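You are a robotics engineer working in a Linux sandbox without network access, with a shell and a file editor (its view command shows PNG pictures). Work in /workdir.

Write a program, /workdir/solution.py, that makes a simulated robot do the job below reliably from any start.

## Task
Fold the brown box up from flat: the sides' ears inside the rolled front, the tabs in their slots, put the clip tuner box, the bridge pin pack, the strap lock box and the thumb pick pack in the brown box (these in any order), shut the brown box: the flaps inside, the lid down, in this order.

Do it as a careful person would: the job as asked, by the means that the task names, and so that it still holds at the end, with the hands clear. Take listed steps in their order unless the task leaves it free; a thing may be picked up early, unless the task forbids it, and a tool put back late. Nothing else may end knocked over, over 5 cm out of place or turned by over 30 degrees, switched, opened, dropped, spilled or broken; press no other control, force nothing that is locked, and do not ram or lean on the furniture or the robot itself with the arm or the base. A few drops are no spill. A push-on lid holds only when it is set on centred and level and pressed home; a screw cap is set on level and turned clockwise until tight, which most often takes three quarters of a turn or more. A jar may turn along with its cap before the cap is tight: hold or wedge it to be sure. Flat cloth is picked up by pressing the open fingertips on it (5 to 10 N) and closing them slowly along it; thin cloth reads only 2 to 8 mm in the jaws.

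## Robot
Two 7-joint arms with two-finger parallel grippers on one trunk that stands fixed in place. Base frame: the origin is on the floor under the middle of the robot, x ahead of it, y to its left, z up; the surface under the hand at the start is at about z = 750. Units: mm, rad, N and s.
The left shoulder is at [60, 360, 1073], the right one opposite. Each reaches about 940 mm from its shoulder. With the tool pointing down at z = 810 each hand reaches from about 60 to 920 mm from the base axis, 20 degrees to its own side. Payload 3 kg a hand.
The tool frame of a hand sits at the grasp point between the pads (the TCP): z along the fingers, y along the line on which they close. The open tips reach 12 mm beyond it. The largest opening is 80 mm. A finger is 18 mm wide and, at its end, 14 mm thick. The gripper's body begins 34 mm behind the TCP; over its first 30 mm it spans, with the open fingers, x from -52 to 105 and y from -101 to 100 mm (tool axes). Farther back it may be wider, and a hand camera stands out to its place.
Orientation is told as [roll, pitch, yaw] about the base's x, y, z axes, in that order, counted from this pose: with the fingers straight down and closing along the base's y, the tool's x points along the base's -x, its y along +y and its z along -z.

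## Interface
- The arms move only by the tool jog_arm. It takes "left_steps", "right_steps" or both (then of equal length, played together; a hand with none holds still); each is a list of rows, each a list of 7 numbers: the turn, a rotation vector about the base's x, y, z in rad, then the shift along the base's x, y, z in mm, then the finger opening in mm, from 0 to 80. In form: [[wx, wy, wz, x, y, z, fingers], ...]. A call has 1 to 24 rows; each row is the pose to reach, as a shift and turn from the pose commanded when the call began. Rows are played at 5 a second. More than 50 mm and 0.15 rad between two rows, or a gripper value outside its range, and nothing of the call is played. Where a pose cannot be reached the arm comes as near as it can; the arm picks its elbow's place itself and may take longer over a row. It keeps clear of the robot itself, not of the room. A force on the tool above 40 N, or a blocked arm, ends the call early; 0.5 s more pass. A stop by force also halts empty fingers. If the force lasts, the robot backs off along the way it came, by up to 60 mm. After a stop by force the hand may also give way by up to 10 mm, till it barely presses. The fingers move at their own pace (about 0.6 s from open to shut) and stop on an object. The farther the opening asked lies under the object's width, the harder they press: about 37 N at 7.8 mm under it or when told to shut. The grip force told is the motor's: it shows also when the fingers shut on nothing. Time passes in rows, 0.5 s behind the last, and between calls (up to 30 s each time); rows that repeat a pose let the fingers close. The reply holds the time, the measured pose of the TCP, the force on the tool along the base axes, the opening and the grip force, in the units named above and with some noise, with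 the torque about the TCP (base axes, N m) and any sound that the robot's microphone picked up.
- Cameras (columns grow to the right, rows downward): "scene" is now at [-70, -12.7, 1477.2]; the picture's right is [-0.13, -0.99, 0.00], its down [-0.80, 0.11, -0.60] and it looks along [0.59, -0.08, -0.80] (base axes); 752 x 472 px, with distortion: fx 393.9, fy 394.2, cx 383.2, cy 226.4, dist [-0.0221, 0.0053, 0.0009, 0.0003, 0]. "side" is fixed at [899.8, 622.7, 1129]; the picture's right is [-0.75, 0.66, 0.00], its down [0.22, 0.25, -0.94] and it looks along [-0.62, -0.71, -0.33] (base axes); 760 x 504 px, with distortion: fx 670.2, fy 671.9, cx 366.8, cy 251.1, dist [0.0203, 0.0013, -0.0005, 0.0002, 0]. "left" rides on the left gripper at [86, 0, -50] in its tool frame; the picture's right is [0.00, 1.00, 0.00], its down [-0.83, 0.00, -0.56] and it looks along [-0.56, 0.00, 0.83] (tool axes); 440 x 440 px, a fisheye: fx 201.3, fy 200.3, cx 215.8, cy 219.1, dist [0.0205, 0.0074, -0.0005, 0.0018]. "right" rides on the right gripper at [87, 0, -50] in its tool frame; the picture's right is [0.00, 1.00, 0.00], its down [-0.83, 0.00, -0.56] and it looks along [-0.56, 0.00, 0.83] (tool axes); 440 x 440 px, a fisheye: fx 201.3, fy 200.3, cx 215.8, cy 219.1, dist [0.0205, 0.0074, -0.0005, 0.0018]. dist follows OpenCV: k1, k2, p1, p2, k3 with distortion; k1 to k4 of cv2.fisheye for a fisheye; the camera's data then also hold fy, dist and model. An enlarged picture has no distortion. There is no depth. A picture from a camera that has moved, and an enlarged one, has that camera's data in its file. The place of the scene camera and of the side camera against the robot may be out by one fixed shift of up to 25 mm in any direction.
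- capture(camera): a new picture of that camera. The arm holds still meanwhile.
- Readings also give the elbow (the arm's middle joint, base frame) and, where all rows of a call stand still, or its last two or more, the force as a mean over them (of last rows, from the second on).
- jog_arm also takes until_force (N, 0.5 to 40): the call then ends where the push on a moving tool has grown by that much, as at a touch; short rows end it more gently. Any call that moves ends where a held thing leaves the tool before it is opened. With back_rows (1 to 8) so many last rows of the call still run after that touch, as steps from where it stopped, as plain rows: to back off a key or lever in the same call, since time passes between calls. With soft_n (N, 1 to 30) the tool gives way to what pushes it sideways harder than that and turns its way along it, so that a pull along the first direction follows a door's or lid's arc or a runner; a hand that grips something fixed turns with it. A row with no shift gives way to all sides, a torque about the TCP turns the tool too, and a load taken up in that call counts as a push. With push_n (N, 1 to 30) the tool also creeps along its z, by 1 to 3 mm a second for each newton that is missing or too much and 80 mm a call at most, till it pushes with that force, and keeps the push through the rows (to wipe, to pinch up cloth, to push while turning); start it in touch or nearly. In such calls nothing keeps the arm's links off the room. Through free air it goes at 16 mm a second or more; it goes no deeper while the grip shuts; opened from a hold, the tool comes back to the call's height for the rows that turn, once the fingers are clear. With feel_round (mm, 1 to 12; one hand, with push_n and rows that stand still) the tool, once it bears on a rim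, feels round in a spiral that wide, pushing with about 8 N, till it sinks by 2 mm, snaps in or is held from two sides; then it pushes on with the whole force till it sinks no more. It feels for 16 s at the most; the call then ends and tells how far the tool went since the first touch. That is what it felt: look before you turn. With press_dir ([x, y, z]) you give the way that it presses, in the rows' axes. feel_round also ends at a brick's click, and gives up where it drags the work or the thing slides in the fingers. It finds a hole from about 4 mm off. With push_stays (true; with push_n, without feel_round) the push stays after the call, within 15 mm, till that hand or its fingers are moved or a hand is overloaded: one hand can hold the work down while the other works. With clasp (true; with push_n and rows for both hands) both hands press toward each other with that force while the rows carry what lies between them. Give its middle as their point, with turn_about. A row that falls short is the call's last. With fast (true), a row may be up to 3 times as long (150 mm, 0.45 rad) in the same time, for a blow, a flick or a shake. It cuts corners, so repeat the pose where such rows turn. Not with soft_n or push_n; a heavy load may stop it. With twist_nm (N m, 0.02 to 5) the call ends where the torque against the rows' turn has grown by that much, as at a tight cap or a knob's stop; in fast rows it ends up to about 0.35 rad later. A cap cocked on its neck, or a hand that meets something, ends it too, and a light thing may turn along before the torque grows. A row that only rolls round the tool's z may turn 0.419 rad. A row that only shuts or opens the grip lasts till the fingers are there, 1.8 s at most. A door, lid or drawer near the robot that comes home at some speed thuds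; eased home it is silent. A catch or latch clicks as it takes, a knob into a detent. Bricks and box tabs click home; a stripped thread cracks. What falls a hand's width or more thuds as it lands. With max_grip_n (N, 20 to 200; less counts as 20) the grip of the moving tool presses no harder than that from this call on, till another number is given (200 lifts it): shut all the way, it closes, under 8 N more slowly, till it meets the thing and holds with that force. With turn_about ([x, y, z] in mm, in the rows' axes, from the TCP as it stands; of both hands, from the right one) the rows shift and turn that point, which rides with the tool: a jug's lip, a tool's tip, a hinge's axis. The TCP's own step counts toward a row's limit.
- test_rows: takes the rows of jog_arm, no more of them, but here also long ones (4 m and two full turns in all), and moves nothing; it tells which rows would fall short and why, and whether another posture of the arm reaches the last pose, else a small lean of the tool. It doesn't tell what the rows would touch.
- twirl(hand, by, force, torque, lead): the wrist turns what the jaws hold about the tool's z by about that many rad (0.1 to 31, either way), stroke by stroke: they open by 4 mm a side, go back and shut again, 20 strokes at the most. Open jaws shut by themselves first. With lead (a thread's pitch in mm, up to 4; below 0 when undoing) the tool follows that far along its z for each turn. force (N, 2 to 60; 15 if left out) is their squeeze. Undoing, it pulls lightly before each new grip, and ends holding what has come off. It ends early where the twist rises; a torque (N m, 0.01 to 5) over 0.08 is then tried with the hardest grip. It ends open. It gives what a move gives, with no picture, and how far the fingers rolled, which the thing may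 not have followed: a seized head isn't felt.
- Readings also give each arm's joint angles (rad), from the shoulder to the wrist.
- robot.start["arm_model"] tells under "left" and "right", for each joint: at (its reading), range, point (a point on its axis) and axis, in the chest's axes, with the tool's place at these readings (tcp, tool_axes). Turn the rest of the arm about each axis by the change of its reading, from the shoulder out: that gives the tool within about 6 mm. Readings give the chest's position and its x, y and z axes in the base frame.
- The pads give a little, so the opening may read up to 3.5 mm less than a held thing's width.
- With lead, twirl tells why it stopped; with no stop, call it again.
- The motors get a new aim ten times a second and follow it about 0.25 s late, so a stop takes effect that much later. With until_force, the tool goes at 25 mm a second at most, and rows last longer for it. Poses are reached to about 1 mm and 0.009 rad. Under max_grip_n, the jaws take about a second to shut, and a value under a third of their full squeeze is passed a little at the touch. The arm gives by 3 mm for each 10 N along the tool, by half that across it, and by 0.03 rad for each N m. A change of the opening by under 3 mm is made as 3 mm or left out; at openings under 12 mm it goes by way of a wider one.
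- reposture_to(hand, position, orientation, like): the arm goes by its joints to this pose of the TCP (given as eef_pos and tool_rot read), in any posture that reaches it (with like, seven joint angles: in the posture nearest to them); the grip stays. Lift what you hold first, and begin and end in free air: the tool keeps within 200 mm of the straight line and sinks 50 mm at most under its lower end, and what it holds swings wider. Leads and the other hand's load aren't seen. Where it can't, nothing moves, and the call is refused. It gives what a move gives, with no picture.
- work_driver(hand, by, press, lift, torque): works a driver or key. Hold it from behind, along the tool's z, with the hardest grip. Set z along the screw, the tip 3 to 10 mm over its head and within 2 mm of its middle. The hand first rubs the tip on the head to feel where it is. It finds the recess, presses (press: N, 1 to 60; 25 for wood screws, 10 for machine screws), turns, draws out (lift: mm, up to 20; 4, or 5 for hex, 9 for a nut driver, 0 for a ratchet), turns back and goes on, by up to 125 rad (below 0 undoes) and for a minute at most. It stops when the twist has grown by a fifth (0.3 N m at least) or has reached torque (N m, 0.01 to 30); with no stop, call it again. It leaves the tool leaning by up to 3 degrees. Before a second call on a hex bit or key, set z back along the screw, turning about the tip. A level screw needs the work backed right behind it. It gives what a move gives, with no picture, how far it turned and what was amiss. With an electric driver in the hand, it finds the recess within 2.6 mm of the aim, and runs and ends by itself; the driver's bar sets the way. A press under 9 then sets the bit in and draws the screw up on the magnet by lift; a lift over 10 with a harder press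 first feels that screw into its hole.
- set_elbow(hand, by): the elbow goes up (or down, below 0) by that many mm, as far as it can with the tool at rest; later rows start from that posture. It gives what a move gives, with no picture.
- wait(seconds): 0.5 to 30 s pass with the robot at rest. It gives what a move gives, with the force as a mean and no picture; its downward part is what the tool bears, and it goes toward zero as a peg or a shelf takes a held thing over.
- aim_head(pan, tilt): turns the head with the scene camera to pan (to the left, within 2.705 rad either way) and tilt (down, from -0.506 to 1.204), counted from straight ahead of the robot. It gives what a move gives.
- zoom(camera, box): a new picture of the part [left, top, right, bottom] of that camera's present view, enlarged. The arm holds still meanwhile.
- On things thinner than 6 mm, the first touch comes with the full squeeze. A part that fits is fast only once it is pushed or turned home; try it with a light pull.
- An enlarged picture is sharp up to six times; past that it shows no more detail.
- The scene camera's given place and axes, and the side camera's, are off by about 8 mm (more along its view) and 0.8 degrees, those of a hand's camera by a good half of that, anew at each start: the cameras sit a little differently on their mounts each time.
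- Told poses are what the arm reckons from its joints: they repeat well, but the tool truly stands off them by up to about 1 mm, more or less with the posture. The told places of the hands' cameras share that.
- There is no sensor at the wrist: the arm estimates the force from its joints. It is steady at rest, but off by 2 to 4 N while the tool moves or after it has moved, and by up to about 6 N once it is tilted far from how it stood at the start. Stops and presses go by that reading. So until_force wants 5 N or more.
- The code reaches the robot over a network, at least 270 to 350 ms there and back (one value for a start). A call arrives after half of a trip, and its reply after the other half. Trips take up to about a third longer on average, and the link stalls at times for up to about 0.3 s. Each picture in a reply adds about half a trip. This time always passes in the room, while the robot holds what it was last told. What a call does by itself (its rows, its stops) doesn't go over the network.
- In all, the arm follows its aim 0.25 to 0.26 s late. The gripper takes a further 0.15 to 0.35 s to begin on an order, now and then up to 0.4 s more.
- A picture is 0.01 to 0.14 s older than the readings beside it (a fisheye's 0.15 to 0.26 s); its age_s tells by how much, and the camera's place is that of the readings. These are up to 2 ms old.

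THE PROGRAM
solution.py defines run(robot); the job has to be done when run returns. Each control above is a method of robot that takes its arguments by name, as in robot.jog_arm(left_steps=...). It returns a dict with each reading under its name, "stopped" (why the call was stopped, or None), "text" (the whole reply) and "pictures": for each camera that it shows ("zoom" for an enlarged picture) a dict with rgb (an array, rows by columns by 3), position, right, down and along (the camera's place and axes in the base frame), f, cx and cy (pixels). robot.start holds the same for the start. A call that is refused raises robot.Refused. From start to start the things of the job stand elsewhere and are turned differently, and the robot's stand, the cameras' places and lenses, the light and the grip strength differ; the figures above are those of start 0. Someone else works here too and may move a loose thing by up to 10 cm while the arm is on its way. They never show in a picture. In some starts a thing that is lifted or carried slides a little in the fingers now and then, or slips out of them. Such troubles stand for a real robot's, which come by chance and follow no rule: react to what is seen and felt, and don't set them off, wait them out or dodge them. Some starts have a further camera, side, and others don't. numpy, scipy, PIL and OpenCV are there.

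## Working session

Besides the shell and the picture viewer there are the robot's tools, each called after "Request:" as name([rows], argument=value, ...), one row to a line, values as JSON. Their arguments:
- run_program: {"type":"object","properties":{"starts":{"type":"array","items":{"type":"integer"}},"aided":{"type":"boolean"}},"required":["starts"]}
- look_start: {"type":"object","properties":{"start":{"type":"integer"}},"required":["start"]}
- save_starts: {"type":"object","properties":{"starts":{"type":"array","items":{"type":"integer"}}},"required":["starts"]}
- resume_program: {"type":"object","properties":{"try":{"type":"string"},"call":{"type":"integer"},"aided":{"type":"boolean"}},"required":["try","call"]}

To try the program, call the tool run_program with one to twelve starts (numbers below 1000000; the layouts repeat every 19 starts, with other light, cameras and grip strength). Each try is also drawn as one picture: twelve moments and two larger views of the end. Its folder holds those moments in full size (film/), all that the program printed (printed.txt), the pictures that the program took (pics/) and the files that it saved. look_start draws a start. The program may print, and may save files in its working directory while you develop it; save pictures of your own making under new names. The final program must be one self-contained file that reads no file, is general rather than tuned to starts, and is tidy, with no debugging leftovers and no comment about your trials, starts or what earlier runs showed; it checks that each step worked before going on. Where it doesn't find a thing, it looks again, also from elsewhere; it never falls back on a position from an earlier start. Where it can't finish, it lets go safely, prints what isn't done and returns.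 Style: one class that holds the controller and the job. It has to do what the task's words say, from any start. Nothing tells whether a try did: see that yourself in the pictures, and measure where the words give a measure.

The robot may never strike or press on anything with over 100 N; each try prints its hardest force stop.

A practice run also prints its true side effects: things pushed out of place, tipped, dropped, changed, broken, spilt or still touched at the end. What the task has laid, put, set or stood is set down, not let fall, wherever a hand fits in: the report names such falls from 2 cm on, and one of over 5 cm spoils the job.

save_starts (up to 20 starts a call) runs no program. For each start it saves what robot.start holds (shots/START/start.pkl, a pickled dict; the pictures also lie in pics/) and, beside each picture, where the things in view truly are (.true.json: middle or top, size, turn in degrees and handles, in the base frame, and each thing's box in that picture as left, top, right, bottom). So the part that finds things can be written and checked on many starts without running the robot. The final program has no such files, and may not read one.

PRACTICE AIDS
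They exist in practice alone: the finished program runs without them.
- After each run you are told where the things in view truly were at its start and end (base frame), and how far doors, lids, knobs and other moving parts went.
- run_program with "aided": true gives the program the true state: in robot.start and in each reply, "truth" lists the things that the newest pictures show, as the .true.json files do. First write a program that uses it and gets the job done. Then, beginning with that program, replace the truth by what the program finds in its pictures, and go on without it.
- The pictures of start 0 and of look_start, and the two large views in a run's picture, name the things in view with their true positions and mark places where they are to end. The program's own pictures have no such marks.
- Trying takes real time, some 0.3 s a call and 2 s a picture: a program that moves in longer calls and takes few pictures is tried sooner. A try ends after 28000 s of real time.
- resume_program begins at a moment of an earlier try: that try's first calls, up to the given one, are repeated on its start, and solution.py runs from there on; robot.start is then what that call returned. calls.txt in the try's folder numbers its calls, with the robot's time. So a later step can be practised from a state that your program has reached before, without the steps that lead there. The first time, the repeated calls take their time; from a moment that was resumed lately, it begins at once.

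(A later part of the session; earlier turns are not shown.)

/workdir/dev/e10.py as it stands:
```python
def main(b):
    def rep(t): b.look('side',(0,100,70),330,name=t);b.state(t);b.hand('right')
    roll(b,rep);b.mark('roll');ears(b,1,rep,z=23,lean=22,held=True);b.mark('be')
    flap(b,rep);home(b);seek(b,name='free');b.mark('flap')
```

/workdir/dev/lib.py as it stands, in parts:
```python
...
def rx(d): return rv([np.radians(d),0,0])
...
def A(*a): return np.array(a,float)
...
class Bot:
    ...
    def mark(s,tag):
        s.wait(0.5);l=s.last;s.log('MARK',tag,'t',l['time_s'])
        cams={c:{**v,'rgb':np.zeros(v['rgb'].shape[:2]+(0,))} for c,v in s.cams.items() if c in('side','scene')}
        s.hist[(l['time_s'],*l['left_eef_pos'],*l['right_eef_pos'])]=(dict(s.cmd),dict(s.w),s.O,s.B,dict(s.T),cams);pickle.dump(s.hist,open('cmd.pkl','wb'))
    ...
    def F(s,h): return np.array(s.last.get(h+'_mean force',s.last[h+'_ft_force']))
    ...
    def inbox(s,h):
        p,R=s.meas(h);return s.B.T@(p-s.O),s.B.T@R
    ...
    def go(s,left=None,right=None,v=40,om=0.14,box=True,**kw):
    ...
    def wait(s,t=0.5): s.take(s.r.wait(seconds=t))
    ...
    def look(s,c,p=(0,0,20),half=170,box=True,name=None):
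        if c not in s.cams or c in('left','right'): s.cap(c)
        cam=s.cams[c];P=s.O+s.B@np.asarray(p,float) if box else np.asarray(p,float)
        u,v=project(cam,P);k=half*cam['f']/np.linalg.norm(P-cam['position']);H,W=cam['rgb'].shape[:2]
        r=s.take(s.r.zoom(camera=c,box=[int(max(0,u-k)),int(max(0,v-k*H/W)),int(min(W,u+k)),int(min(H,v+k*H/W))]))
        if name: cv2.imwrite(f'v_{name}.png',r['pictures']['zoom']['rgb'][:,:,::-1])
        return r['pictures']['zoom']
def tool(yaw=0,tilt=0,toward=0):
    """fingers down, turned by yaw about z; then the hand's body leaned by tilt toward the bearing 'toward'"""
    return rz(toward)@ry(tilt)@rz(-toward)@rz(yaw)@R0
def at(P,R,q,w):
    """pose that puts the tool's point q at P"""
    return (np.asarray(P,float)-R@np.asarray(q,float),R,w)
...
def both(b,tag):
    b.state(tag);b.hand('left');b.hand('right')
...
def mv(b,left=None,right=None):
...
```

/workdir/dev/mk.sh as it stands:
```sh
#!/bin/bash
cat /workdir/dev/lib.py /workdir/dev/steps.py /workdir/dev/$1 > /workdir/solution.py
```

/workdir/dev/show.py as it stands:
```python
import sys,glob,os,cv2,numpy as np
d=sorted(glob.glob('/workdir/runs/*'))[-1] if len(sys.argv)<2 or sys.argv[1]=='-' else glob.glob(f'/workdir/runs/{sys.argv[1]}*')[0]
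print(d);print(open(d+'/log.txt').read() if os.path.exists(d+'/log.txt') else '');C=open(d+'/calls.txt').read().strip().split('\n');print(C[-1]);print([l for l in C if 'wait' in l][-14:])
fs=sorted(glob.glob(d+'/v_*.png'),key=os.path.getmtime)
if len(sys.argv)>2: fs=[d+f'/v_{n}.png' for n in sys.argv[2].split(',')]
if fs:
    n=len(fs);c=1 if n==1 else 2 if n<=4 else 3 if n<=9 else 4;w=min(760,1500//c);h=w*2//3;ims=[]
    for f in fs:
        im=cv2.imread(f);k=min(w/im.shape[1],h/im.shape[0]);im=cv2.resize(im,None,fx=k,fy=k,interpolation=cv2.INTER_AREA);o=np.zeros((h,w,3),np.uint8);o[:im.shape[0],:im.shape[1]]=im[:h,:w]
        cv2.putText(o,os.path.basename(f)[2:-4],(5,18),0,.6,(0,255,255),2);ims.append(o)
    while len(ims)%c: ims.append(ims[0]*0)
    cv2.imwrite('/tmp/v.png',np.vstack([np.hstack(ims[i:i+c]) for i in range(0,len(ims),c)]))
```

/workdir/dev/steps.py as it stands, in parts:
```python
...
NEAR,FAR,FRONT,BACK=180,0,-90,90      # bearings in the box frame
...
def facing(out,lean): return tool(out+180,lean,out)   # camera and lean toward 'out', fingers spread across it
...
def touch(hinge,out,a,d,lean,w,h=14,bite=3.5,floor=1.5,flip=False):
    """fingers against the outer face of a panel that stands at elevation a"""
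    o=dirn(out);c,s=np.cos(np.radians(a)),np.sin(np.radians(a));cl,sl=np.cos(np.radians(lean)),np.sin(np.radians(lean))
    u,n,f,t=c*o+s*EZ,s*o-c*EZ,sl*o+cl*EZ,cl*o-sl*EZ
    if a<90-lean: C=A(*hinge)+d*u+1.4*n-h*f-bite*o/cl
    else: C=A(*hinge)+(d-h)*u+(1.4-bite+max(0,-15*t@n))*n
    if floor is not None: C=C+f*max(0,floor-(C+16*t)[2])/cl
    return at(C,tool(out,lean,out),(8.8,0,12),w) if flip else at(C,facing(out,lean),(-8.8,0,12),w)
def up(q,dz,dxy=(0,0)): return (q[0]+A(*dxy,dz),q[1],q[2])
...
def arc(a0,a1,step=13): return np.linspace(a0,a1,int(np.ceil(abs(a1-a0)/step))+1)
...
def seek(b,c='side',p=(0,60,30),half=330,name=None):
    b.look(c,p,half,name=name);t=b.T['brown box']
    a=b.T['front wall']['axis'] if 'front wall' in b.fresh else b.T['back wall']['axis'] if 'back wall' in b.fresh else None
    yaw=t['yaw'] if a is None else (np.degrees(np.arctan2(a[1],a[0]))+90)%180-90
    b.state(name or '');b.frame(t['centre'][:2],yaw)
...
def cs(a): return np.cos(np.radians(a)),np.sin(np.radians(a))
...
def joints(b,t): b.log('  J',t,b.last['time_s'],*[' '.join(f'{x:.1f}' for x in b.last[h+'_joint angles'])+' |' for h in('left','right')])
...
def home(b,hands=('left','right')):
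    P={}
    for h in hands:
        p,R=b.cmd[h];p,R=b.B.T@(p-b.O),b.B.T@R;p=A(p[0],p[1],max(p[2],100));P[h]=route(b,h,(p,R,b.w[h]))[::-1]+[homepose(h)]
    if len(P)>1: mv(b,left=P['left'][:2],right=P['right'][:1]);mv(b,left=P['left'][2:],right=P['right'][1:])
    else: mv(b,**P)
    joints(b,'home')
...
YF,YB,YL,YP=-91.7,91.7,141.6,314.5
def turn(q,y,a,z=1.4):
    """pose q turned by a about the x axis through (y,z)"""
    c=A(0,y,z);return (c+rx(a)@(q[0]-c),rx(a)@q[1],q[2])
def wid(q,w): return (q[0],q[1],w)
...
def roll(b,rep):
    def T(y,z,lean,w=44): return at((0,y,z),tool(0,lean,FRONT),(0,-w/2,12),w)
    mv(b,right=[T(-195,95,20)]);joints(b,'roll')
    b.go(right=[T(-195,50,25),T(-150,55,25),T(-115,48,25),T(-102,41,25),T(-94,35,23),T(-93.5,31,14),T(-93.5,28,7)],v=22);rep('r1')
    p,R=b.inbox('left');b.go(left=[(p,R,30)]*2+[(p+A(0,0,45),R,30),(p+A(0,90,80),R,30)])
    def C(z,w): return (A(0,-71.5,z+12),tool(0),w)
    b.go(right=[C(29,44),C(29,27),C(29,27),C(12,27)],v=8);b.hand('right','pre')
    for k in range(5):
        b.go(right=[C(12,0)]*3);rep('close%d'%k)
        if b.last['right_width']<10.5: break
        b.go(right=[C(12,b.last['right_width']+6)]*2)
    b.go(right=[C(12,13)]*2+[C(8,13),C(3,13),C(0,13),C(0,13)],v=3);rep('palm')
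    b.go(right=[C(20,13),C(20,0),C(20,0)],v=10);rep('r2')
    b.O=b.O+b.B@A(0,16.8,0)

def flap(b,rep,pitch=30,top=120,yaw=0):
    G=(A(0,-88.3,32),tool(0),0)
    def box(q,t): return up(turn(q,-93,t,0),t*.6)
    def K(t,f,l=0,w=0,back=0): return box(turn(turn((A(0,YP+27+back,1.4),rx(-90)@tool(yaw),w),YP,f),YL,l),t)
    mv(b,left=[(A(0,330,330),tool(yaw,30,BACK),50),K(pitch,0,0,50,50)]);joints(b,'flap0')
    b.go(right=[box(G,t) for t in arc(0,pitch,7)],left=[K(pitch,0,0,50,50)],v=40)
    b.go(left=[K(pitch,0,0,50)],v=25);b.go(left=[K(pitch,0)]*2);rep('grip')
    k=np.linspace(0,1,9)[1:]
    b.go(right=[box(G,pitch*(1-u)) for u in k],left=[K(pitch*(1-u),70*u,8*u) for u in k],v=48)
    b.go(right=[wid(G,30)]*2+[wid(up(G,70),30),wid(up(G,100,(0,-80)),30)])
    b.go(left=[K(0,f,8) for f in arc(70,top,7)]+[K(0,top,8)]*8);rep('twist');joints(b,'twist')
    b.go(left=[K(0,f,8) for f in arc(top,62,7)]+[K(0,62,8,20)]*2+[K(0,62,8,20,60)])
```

View /tmp/v.png

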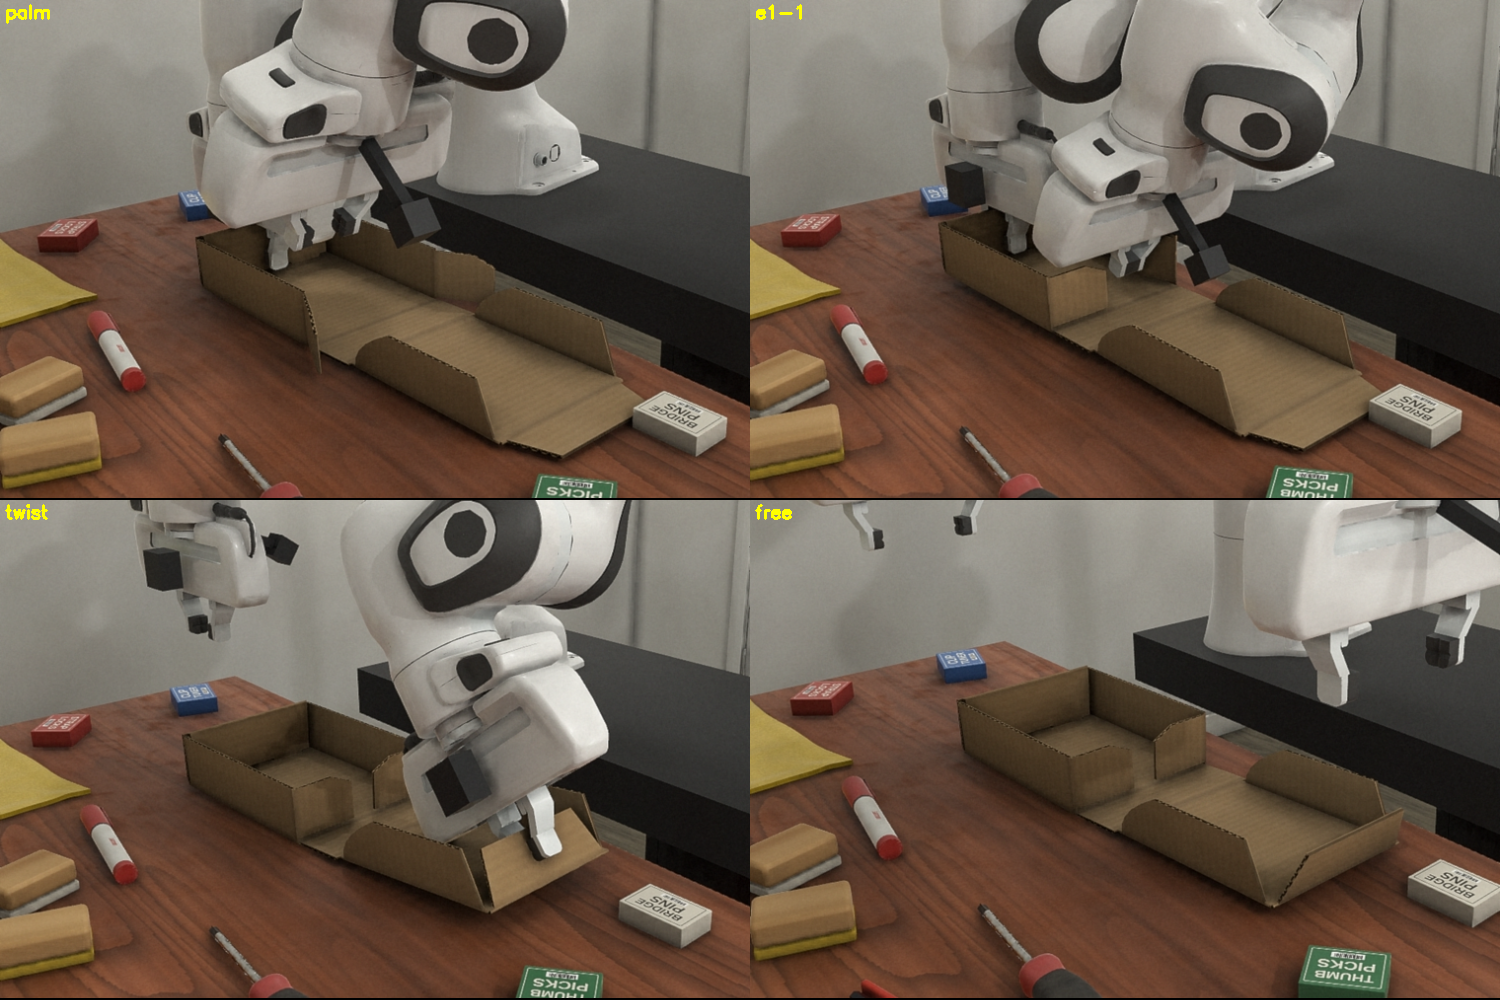

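```bash
cd /workdir/dev; python3 - <<'E'
s=open('steps.py').read()
old=s[s.index("    b.go(right=[C(12,13)]*2+"):s.index("    b.O=b.O+b.B@A(0,16.8,0)")]
new='''    z=b.inbox('right')[0][2]-12-b.F('right')[2]*.3
    b.go(right=[C(z-5,0),C(z-9,0),C(z-9,0)],v=3);rep('push')
    b.go(right=[C(z-3,0),C(z-3,15),C(z-3,15),C(8,15),C(3,15),C(0,15),C(0,15)],v=3);rep('palm')
    b.go(right=[C(8,20),C(20,20),C(20,0),C(20,0)],v=10);rep('r2')
'''
open('steps.py','w').write(s.replace(old,new))
E
./mk.sh e10.py
```

```text
(no output)
```

Request:
resume_program(try="051_start0", call=132, aided=true)

```text
start 0: the program ran to its end; ended at 325 s after 38 calls; force stops 0; side effects: none; picture: runs/058_start0/film.png
truly, at the start (base frame, mm): brown box middle [470.0, -182.0, 751.0], turned 3.0 degrees; clip tuner box middle [413.0, -466.0, 759.0], turned -106.0 degrees; brown box inside top [470.0, -181.0, 753.0], turned 3.0 degrees; bridge pin pack middle [383.0, 216.0, 758.0], turned -86.0 degrees; strap lock box middle [568.0, -462.0, 759.0], turned 48.0 degrees; thumb pick pack middle [511.0, 246.0, 758.0], turned -52.0 degrees; brown box inner wall middle [480.0, -355.0, 751.0], turned to 0.0 degrees (shut 90.0, open 0.0); brown box wall top middle [478.0, -327.0, 751.0], turned to -0.0 degrees (shut 90.0, open 0.0); brown box right front ear middle [571.0, -294.0, 751.0], turned to -0.0 degrees (shut 90.0, open 0.0); brown box front wall middle [477.0, -299.0, 751.0], turned to -0.0 degrees (shut 90.0, open 0.0); cross screwdriver middle [645.0, 120.0, 765.0], turned -97.0 degrees; brown box left front ear middle [383.0, -305.0, 751.0], turned to -0.0 degrees (shut 90.0, open 0.0); largest hex key middle [727.0, 130.0, 765.0], turned to -0.0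 degrees (shut 0.0, open 180.0); microfibre cloth middle [737.0, -402.0, 753.0], its own corners [[602.0, -290.0, 753.0], [623.0, -528.0, 754.0], [864.0, -509.0, 753.0], [843.0, -271.0, 753.0]], 100% lying open; second hex key middle [733.0, 136.0, 765.0], turned to -0.0 degrees (shut 0.0, open 180.0); third hex key middle [737.0, 141.0, 765.0], turned to -0.0 degrees (shut 0.0, open 180.0)
truly, at the end (base frame, mm): brown box middle [440.0, -158.0, 751.0], turned 3.0 degrees; clip tuner box middle [413.0, -466.0, 759.0], turned -106.0 degrees; brown box inside top [440.0, -156.0, 753.0], turned 3.0 degrees; bridge pin pack middle [383.0, 224.0, 758.0], turned -87.0 degrees; strap lock box middle [568.0, -462.0, 759.0], turned 48.0 degrees; thumb pick pack middle [511.0, 246.0, 758.0], turned -52.0 degrees; brown box wall top middle [444.0, -246.0, 802.0], turned to 88.2 degrees (shut 90.0, open 0.0); brown box lid flap middle [425.0, 164.0, 780.0], turned to 64.8 degrees (shut 90.0, open 0.0); brown box right front ear middle [485.0, -245.0, 777.0], turned to 89.6 degrees (shut 90.0, open 0.0); brown box front wall middle [445.0, -250.0, 777.0], turned to 89.4 degrees (shut 90.0, open 0.0); brown box inner wall middle [444.0, -243.0, 777.0], turned to 91.0 degrees (shut 90.0, open 0.0); brown box left front ear middle [404.0, -248.0, 777.0], turned to 89.6 degrees (shut 90.0, open 0.0); brown box right lid wing middle [495.0, 75.0, 777.0], turned to 88.3 degrees (shut 90.0, open 0.0); brown box lid middle [430.0, 70.0, 758.0], turned to -0.8 degrees (shut 90.0, open 0.0); brown box left lid wing middle [364.0, 69.0, 777.0], turned to 87.5 degrees (shut 90.0, open 0.0); brown box right side middle [510.0, -155.0, 777.0], turned to 89.1 degrees (shut 90.0, open 0.0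)
truly, parts that move: brown box inner wall turns from 90 (shut) to 0 (open) degrees: 0 at the start, 0 to 104.3 on the way, 91 at the end; brown box wall top turns from 90 (shut) to 0 (open) degrees: -0 at the start, -0 to 97.7 on the way, 88.2 at the end; brown box right front ear turns from 90 (shut) to 0 (open) degrees: -0 at the start, -0 to 89.9 on the way, 89.6 at the end; brown box front wall turns from 90 (shut) to 0 (open) degrees: -0 at the start, -0 to 90.4 on the way, 89.4 at the end; brown box left front ear turns from 90 (shut) to 0 (open) degrees: -0 at the start, -0 to 93.5 on the way, 89.6 at the end; largest hex key turns from 0 (shut) to 180 (open) degrees: -0 at the start, -0 to -0 on the way, -0 at the end; second hex key turns from 0 (shut) to 180 (open) degrees: -0 at the start, -0 to -0 on the way, -0 at the end; third hex key turns from 0 (shut) to 180 (open) degrees: -0 at the start, -0 to -0 on the way, -0 at the end
```

```bash
cd /workdir/dev; python3 show.py - palm,e1-1,twist,free
```

```text
/workdir/runs/058_start0
resumed uns/051_start0/cmd.pkl 251.9
  J roll 253.8 0.4 0.8 0.4 1.9 -0.0 0.2 -0.8 | -1.6 -0.6 1.6 2.6 1.2 1.1 -1.0 |
  S r1 inwa=32 wato=86 frwa=90 lfrea=93 rsi=90 rfrea=90 rbaea=-26 lsi=89 bawa=2 box[ 1. -1.  1.] y3.0 t0
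  H  right [  0.3 -73.3  43.5] w 44.5 F [-0.4 -0.9  3.6] q56 [1.436, 0.791]
  ! stopped in row 4 (right hand): the held thing left the tool 
  H pre right [ -0.1 -71.6  25.1] w 26.2 F [ 0.5 -1.4  5. ] q56 [1.421, 0.738]
  S close0 frwa=90 inwa=104 wato=76 lfrea=90 rfrea=90 rbaea=-26 lsi=89 rsi=89 bawa=2 rliwi=88 box[-0. 17.  1.] y3.0 t0
  H  right [  0.2 -71.3  25.5] w 9.0 F [-0.3 -1.5  5.1] q56 [1.419, 0.74]
  S push frwa=90 inwa=102 wato=78 lfrea=90 rfrea=90 rbaea=-26 lsi=89 rsi=89 bawa=2 rliwi=88 box[-0. 17.  2.] y3.0 t0
  H  right [  0.2 -71.3  25.3] w 9.0 F [-5.9 -0.4 31.5] q56 [1.421, 0.738]
  !  ['heard: click, click']
  S palm inwa=90 frwa=90 wato=89 lfrea=90 rfrea=90 rbaea=-26 lsi=89 rsi=89 bawa=2 rliwi=88 box[ 1. 16.  1.] y3.0 t0
  H  right [  0.7 -71.   18.9] w 15.0 F [-4.6  1.5 21. ] q56 [1.45, 0.73]
  S r2 inwa=91 frwa=90 wato=89 lfrea=90 rfrea=90 rbaea=-26 lsi=89 rsi=89 bawa=2 rliwi=88 box[ 1. 17.  2.] y3.0 t0
  H  right [ -0.2 -71.7  32.1] w 9.3 F [0.3 0.5 0.2] q56 [1.398, 0.744]
MARK roll t 276.6
  S e11 inwa=91 frwa=90 wato=89 rbaea=156 lfrea=90 rfrea=90 rsi=89 bawa=2 lsi=89 lbaea=-28 box[1. 0. 2.] y3.0 t0
  H  right [ -0.1 -88.5  32.1] w 9.3 F [ 1.4  0.7 -0.3] q56 [1.398, 0.745]
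  S e1-1 inwa=91 frwa=90 wato=89 lbaea=156 lfrea=90 rfrea=90 lsi=89 bawa=2 rbaea=85 rsi=89 box[-0.  0.  2.] y3.0 t0
  H  right [ -0.3 -88.4  32.1] w 9.3 F [0.3 0.1 0.2] q56 [1.398, 0.744]
MARK be t 295.8
  J flap0 299.1 -0.5 -0.4 0.7 2.7 1.5 1.3 -0.8 | -1.5 -0.8 2.0 2.6 1.4 0.7 -0.7 |
  S grip inwa=91 frwa=90 lifl=0 wato=89 lfrea=90 rfrea=90 lsi=89 li=-2 rsi=89 lliwi=88 box[  0. -13.  66.] y3.0 t29
  H  right [  -0. -105.   49.] w 9.3 F [ 1.4 -0.2  0.9] q56 [1.539, 1.058]
  S twist lifl=121 li=2 lliwi=88 rliwi=88 wato=88 frwa=89 inwa=91 lfrea=90 rfrea=90 bawa=4 box[4. 0. 1.] y3.0 t0
  H  right [   0.  -168.1  132.6] w 30.4 F [ 0.2  0.7 -0.3] q56 [1.063, 0.85]
  J twist 314.6 0.9 0.4 -0.2 2.3 -0.5 1.0 1.1 | -1.3 -0.7 1.5 2.7 1.1 0.8 -0.7 |
  J home 323.3 -0.4 -0.2 0.8 2.6 0.2 0.7 -1.4 | -1.2 -0.4 1.3 2.6 0.6 0.8 -2.0 |
  S free wato=88 lifl=65 rfrea=90 frwa=89 inwa=91 lfrea=90 rliwi=88 li=-1 lliwi=88 rsi=89 box[-2.  0.  1.] y3.0 t0
MARK flap t 325.2

170 325.2 s wait
['7 11.4 s wait', '19 30.8 s wait', '31 54.5 s wait', '43 74.5 s wait', '54 95.5 s wait', '65 117.1 s wait', '82 153.0 s wait', '99 187.6 s wait', '112 215.8 s wait', '122 234.8 s wait', '132 251.9 s wait', '147 276.6 s wait', '156 295.8 s wait', '170 325.2 s wait']
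```

```bash
cd /workdir/dev; python3 - <<'E'
s=open('steps.py').read()
s=s[:s.index("def flap(b")]
s+='''def flap(b,rep,pitch=30,top=120,yaw=0):
    G=(A(0,-88.3,32),tool(0),0)
    def box(q,t): return up(turn(q,-93,t,0),t*.6)
    def K(t,f,l=0,w=0,back=0): return box(turn(turn(turn((A(0,YP+27+back,1.4),rx(-90)@tool(yaw),w),YP,f),YL,l*.35),YB,l*.65),t)
    mv(b,left=[(A(0,330,330),tool(yaw,30,BACK),50),K(pitch,0,0,50,50)]);joints(b,'flap0')
    b.go(right=[box(G,t) for t in arc(0,pitch,7)],left=[K(pitch,0,0,50,50)],v=40)
    b.go(left=[K(pitch,0,0,50)],v=25);b.go(left=[K(pitch,0)]*2);rep('grip')
    k=np.linspace(0,1,9)[1:]
    b.go(right=[box(G,pitch*(1-u)) for u in k],left=[K(pitch*(1-u),20*u,60*u) for u in k],v=48);rep('raise')
    b.go(left=[K(0,20+60*u,60-40*u) for u in k],v=48)
    b.go(right=[wid(G,30)]*2+[wid(up(G,70),30),wid(up(G,100,(0,-80)),30)])
    b.go(left=[K(0,f,12) for f in arc(87,top,7)]+[K(0,top,12)]*8);rep('twist');joints(b,'twist')
    b.go(left=[K(0,top-(top-62)*u,12+10*u) for u in k]+[K(0,62,22,24)]*2+[K(0,62,22,24,60)])
def lidpt(phi,s,n=1.4):
    be=min(90,.68*phi);c,sn=cs(be);u=A(0,*cs(phi));return A(0,YB+49.9*c,1.4+49.9*sn)+s*u+n*A(0,u[2],-u[1])
def lid(b,rep,p0=25,yaw=0):
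    G=(A(69.5,-60,40),facing(FRONT,30),0)
    def N(phi,bite=2): return touch(lidpt(phi,0,0),BACK,phi,172.9,25,0,h=np.interp(phi,(60,110),(18,35)),bite=bite)
    def S(P,lean,w=80): return at((0,*P),tool(yaw,lean,BACK),(0,-w/2*np.cos(np.radians(yaw)),12),w)
    mv(b,left=[up(N(p0,-25),70)],right=[wid(up(G,70,(0,-25)),30)]);joints(b,'lid0')
    b.go(left=[N(p0,-25)],right=[wid(up(G,20,(0,-10)),30),wid(G,30)],v=30);b.go(right=[G]*2)
    b.go(left=[N(a) for a in arc(p0,120,9)],v=40);rep('l1')
    def L(phi,s,lean,w=80):
        e=180-phi;return S(lidpt(phi,s,1.4+max(0,15.3*np.sin(np.radians(e-lean))))[1:],lean,w)
    q=L(118,125,30);mv(b,left=[(q[0],q[1],0)]);b.go(left=[q]*2);rep('l2');joints(b,'l2')
    b.go(left=[L(120,100,33),L(126,75,35),L(135,62,35)],v=20);rep('l3')
    def K(y,z,lean): return at((0,y,z),facing(FRONT,lean),(-8.8,0,12),0)
    b.go(right=[wid(G,30)]*2+[wid(up(G,45,(0,-45)),30),K(-125,72,8)],v=35)
    b.go(left=[S((35,86),32),S((23,77.6),26)],v=10);rep('l4')
    b.go(right=[K(-105,70,5),K(-96,64,6),K(-86,59,9),K(-78,57,12)],v=8);rep('l5')
    b.go(left=[S((18.6,70.5),20.5),S((16.5,65),16)],v=5);rep('l6')
    b.go(right=[K(-100,62,12),K(-140,110,12)],v=25);rep('l7')
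    b.go(left=[S((14.5,58),11),S((13.7,52.7),6),S((13.7,49),4),S((13.7,49),4)],v=4);rep('l8')
    b.go(left=[S((22,56),4),S((22,130),4)],v=25);rep('l9')
'''
open('steps.py','w').write(s)
E
cat > e10.py <<'E'
def main(b):
    def rep(t): b.look('side',(0,60,70),260,name=t);both(b,t)
    flap(b,rep);home(b);seek(b,name='free');b.mark('flap')
    lid(b,rep);home(b);b.wait(5);seek(b,name='end')
E
./mk.sh e10.py
```

```text
(no output)
```

Request:
resume_program(try="058_start0", call=156, aided=true)

```text
start 0: the program ran to its end; ended at 372 s after 43 calls; force stops 0; side effects: none; picture: runs/059_start0/film.png
truly, at the start (base frame, mm): brown box middle [470.0, -182.0, 751.0], turned 3.0 degrees; clip tuner box middle [413.0, -466.0, 759.0], turned -106.0 degrees; brown box inside top [470.0, -181.0, 753.0], turned 3.0 degrees; bridge pin pack middle [383.0, 216.0, 758.0], turned -86.0 degrees; strap lock box middle [568.0, -462.0, 759.0], turned 48.0 degrees; thumb pick pack middle [511.0, 246.0, 758.0], turned -52.0 degrees; brown box inner wall middle [480.0, -355.0, 751.0], turned to 0.0 degrees (shut 90.0, open 0.0); brown box wall top middle [478.0, -327.0, 751.0], turned to -0.0 degrees (shut 90.0, open 0.0); brown box right front ear middle [571.0, -294.0, 751.0], turned to -0.0 degrees (shut 90.0, open 0.0); brown box front wall middle [477.0, -299.0, 751.0], turned to -0.0 degrees (shut 90.0, open 0.0); cross screwdriver middle [645.0, 120.0, 765.0], turned -97.0 degrees; brown box left front ear middle [383.0, -305.0, 751.0], turned to -0.0 degrees (shut 90.0, open 0.0); largest hex key middle [727.0, 130.0, 765.0], turned to -0.0 degrees (shut 0.0, open 180.0); microfibre cloth middle [737.0, -402.0, 753.0], its own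 corners [[602.0, -290.0, 753.0], [623.0, -528.0, 754.0], [864.0, -509.0, 753.0], [843.0, -271.0, 753.0]], 100% lying open; second hex key middle [733.0, 136.0, 765.0], turned to -0.0 degrees (shut 0.0, open 180.0); third hex key middle [737.0, 141.0, 765.0], turned to -0.0 degrees (shut 0.0, open 180.0)
truly, at the end (base frame, mm): brown box middle [446.0, -172.0, 751.0], turned 2.0 degrees; clip tuner box middle [413.0, -466.0, 759.0], turned -106.0 degrees; brown box inside top [446.0, -170.0, 753.0], turned 2.0 degrees; bridge pin pack middle [383.0, 224.0, 758.0], turned -87.0 degrees; strap lock box middle [568.0, -462.0, 759.0], turned 48.0 degrees; thumb pick pack middle [511.0, 246.0, 758.0], turned -52.0 degrees; brown box wall top middle [449.0, -260.0, 802.0], turned to 88.5 degrees (shut 90.0, open 0.0); brown box right front ear middle [489.0, -258.0, 777.0], turned to 89.6 degrees (shut 90.0, open 0.0); brown box front wall middle [449.0, -263.0, 777.0], turned to 89.4 degrees (shut 90.0, open 0.0); brown box inner wall middle [449.0, -256.0, 777.0], turned to 90.7 degrees (shut 90.0, open 0.0); brown box lid flap middle [449.0, -252.0, 774.0], turned to 85.5 degrees (shut 90.0, open 0.0); brown box left front ear middle [409.0, -262.0, 777.0], turned to 89.6 degrees (shut 90.0, open 0.0); brown box lid middle [445.0, -165.0, 798.0], turned to 94.3 degrees (shut 90.0, open 0.0); brown box right side middle [515.0, -169.0, 777.0], turned to 89.6 degrees (shut 90.0, open 0.0); brown box right lid wing middle [511.0, -165.0, 779.0], turned to 88.3 degrees (shut 90.0, open 0.0); brown box left side middle [377.0, -174.0, 777.0], turned to 89.6 degrees (shut 90.0, open 0.0)
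truly, parts that move: brown box inner wall turns from 90 (shut) to 0 (open) degrees: 0 at the start, 0 to 104.3 on the way, 90.7 at the end; brown box wall top turns from 90 (shut) to 0 (open) degrees: -0 at the start, -0 to 97.7 on the way, 88.5 at the end; brown box right front ear turns from 90 (shut) to 0 (open) degrees: -0 at the start, -0 to 90 on the way, 89.6 at the end; brown box front wall turns from 90 (shut) to 0 (open) degrees: -0 at the start, -0 to 90.5 on the way, 89.4 at the end; brown box left front ear turns from 90 (shut) to 0 (open) degrees: -0 at the start, -0 to 93.5 on the way, 89.6 at the end; largest hex key turns from 0 (shut) to 180 (open) degrees: -0 at the start, -0 to -0 on the way, -0 at the end; second hex key turns from 0 (shut) to 180 (open) degrees: -0 at the start, -0 to -0 on the way, -0 at the end; third hex key turns from 0 (shut) to 180 (open) degrees: -0 at the start, -0 to -0 on the way, -0 at the end
```

```bash
cd /workdir/dev; python3 show.py
```

```text
/workdir/runs/059_start0
resumed uns/058_start0/cmd.pkl 295.8
  J flap0 299.1 -0.5 -0.4 0.6 2.7 1.5 1.3 -0.8 | -1.5 -0.8 2.0 2.6 1.4 0.7 -0.7 |
  S grip lifl=-0 inwa=91 frwa=90 wato=89 lfrea=90 rfrea=90 lsi=89 li=-2 rsi=89 lliwi=88 box[  1. -12.  66.] y3.0 t29
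  H  left [2.000e-01 2.823e+02 2.363e+02] w 2.6 F [ 2.1 -3.4 -0.2] q56 [1.573, 1.143]
  H  right [   0.7 -104.4   48.9] w 9.3 F [ 0.5 -0.1  0.6] q56 [1.539, 1.059]
  S raise lifl=16 inwa=91 frwa=90 wato=89 lfrea=90 rfrea=90 li=36 lsi=89 rsi=89 lliwi=88 box[1. 1. 5.] y3.0 t2
  H  left [ -0.  221.2 209.1] w 2.6 F [ 2.4 -0.9 -2.6] q56 [0.808, 0.794]
  H  right [  0.4 -87.6  32.9] w 9.3 F [-0.6 -0.1  1.5] q56 [1.401, 0.747]
  S twist lifl=117 li=14 lliwi=88 rliwi=88 wato=88 frwa=89 inwa=91 lfrea=90 rfrea=90 bawa=5 box[3. 1. 9.] y3.0 t5
  H  left [ -0.3 292.5  63.5] w 2.6 F [-0.6 -1.2  0.4] q56 [0.442, 1.063]
  H  right [  -0.3 -168.1  132.6] w 30.4 F [ 0.5  0.8 -0.3] q56 [1.068, 0.848]
  J twist 318.5 -1.2 -1.0 2.0 2.2 0.4 1.1 0.5 | -1.3 -0.7 1.5 2.7 1.1 0.8 -0.7 |
  J home 326.8 -0.6 -0.3 0.9 2.6 0.3 0.7 -1.5 | -1.2 -0.4 1.3 2.6 0.6 0.8 -2.0 |
  S free lifl=61 wato=88 rfrea=90 frwa=89 inwa=91 lfrea=90 rliwi=88 li=13 lliwi=88 rsi=89 box[1. 1. 1.] y3.0 t0
MARK flap t 328.7
  J lid0 330.7 -0.3 -0.1 0.8 2.7 1.1 0.5 -2.0 | -2.0 -0.4 2.2 2.4 1.2 0.9 -2.4 |
  S l1 rfrea=90 lifl=62 li=51 rsi=90 inwa=91 wato=88 frwa=89 rliwi=88 lliwi=88 lfrea=90 box[0. 0. 2.] y3.0 t0
  H  left [  0.9  43.  176.7] w 0.0 F [ 0.7 -1.3  1.8] q56 [0.211, 0.302]
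  H  right [ 69.8 -59.6  39.3] w 2.6 F [ 1.3 -2.   2.3] q56 [1.447, 0.915]
  S l2 li=43 rfrea=90 rsi=90 inwa=91 wato=88 frwa=89 lliwi=88 rliwi=88 lifl=62 lfrea=90 box[0. 0. 2.] y3.0 t0
  H  left [-1.000e-01  9.100e+01  1.553e+02] w 79.7 F [ 2.2 -3.6  0.5] q56 [0.834, 0.22]
  H  right [ 69.8 -59.7  39.2] w 2.6 F [ 1.6 -2.2  2.4] q56 [1.447, 0.913]
  J l2 341.1 0.2 0.3 0.6 2.3 0.8 0.2 0.1 | -2.1 -0.6 2.3 2.3 1.4 0.9 -2.5 |
  S l3 rfrea=90 li=59 rsi=90 bawa=78 rbaea=90 lbaea=90 inwa=91 wato=88 frwa=89 rliwi=88 box[0. 0. 1.] y3.0 t0
  H  left [ 0.7 90.5 88.2] w 80.0 F [ 3.6 -3.9  7.6] q56 [1.121, -0.012]
  H  right [ 69.8 -59.8  39.1] w 2.6 F [ 3.1 -1.7  2.3] q56 [1.449, 0.913]
  S l4 wato=88 bawa=90 lifl=62 lbaea=90 rbaea=90 frwa=89 li=66 inwa=91 rfrea=90 lfrea=90 box[  0. -12.   1.] y2.0 t0
  H  left [-0.1 64.1 71.6] w 79.7 F [ 1.5 -0.8  2.5] q56 [0.817, 0.138]
  H  right [   0.6 -135.3   82. ] w 0.0 F [ 0.1 -0.6  0. ] q56 [0.983, 0.534]
  S l5 wato=88 lifl=109 inwa=91 frwa=89 bawa=88 lfrea=90 rfrea=90 lbaea=90 rbaea=90 li=69 box[  0. -10.   1.] y2.0 t0
  H  left [-0.1 64.7 71.4] w 79.7 F [0.9 0.9 2.9] q56 [0.82, 0.133]
  H  right [ -0.  -88.6  66.9] w 0.0 F [ 0.2 -2.9  1.8] q56 [1.152, 0.548]
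  S l6 wato=88 lifl=111 inwa=91 frwa=89 bawa=90 lfrea=90 rfrea=90 li=69 lbaea=90 rbaea=90 box[  2. -13.   1.] y2.0 t0
  H  left [ 1.8 60.5 75.7] w 78.7 F [-2.3 14.7 21.3] q56 [0.569, 0.264]
  H  right [  0.1 -92.2  66. ] w 0.0 F [ 2.3 -8.8 -3. ] q56 [1.168, 0.559]
  S l7 bawa=87 lbaea=89 rbaea=89 li=83 lifl=91 wato=88 lliwi=88 rliwi=88 frwa=89 inwa=91 box[  2. -15.   1.] y2.0 t0
  H  left [ 0.2 58.7 65. ] w 79.7 F [ 4.1 -0.1  0.2] q56 [0.532, 0.278]
  H  right [-1.000e-01 -1.513e+02  1.197e+02] w 0.0 F [0.4 0.3 0.4] q56 [0.777, 0.576]
  S l8 bawa=88 lbaea=90 rbaea=90 li=94 wato=88 lliwi=88 rliwi=88 lsi=90 frwa=89 inwa=91 box[  2. -15.   1.] y2.0 t0
  H  left [ 0.  55.  59.8] w 80.0 F [ 2.6 -1.5  2.5] q56 [0.284, 0.487]
  H  right [ 1.000e-01 -1.512e+02  1.196e+02] w 0.0 F [0.6 0.6 0.2] q56 [0.777, 0.576]
  S l9 wato=88 frwa=89 inwa=91 lifl=86 lfrea=90 rfrea=90 bawa=88 li=94 lbaea=90 rbaea=90 box[  2. -15.   1.] y2.0 t0
  H  left [-1.000e-01  6.330e+01  1.394e+02] w 79.7 F [ 2.4 -0.6  0.4] q56 [0.204, 0.625]
  H  right [ 1.000e-01 -1.512e+02  1.196e+02] w 0.0 F [0.6 0.9 0.6] q56 [0.777, 0.576]
  J home 365.1 0.9 -0.2 -0.6 2.6 -0.2 0.7 -1.1 | -1.2 -0.5 1.3 2.6 0.6 0.8 -2.0 |
  S end wato=88 rfrea=90 frwa=89 inwa=91 lifl=86 lfrea=90 li=94 rsi=90 rliwi=88 lsi=90 box[  2. -15.   1.] y2.0 t0

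199 371.3 s zoom
['19 30.8 s wait', '31 54.5 s wait', '43 74.5 s wait', '54 95.5 s wait', '65 117.1 s wait', '82 153.0 s wait', '99 187.6 s wait', '112 215.8 s wait', '122 234.8 s wait', '132 251.9 s wait', '147 276.6 s wait', '156 295.8 s wait', '172 328.7 s wait', '198 371.0 s wait']
```

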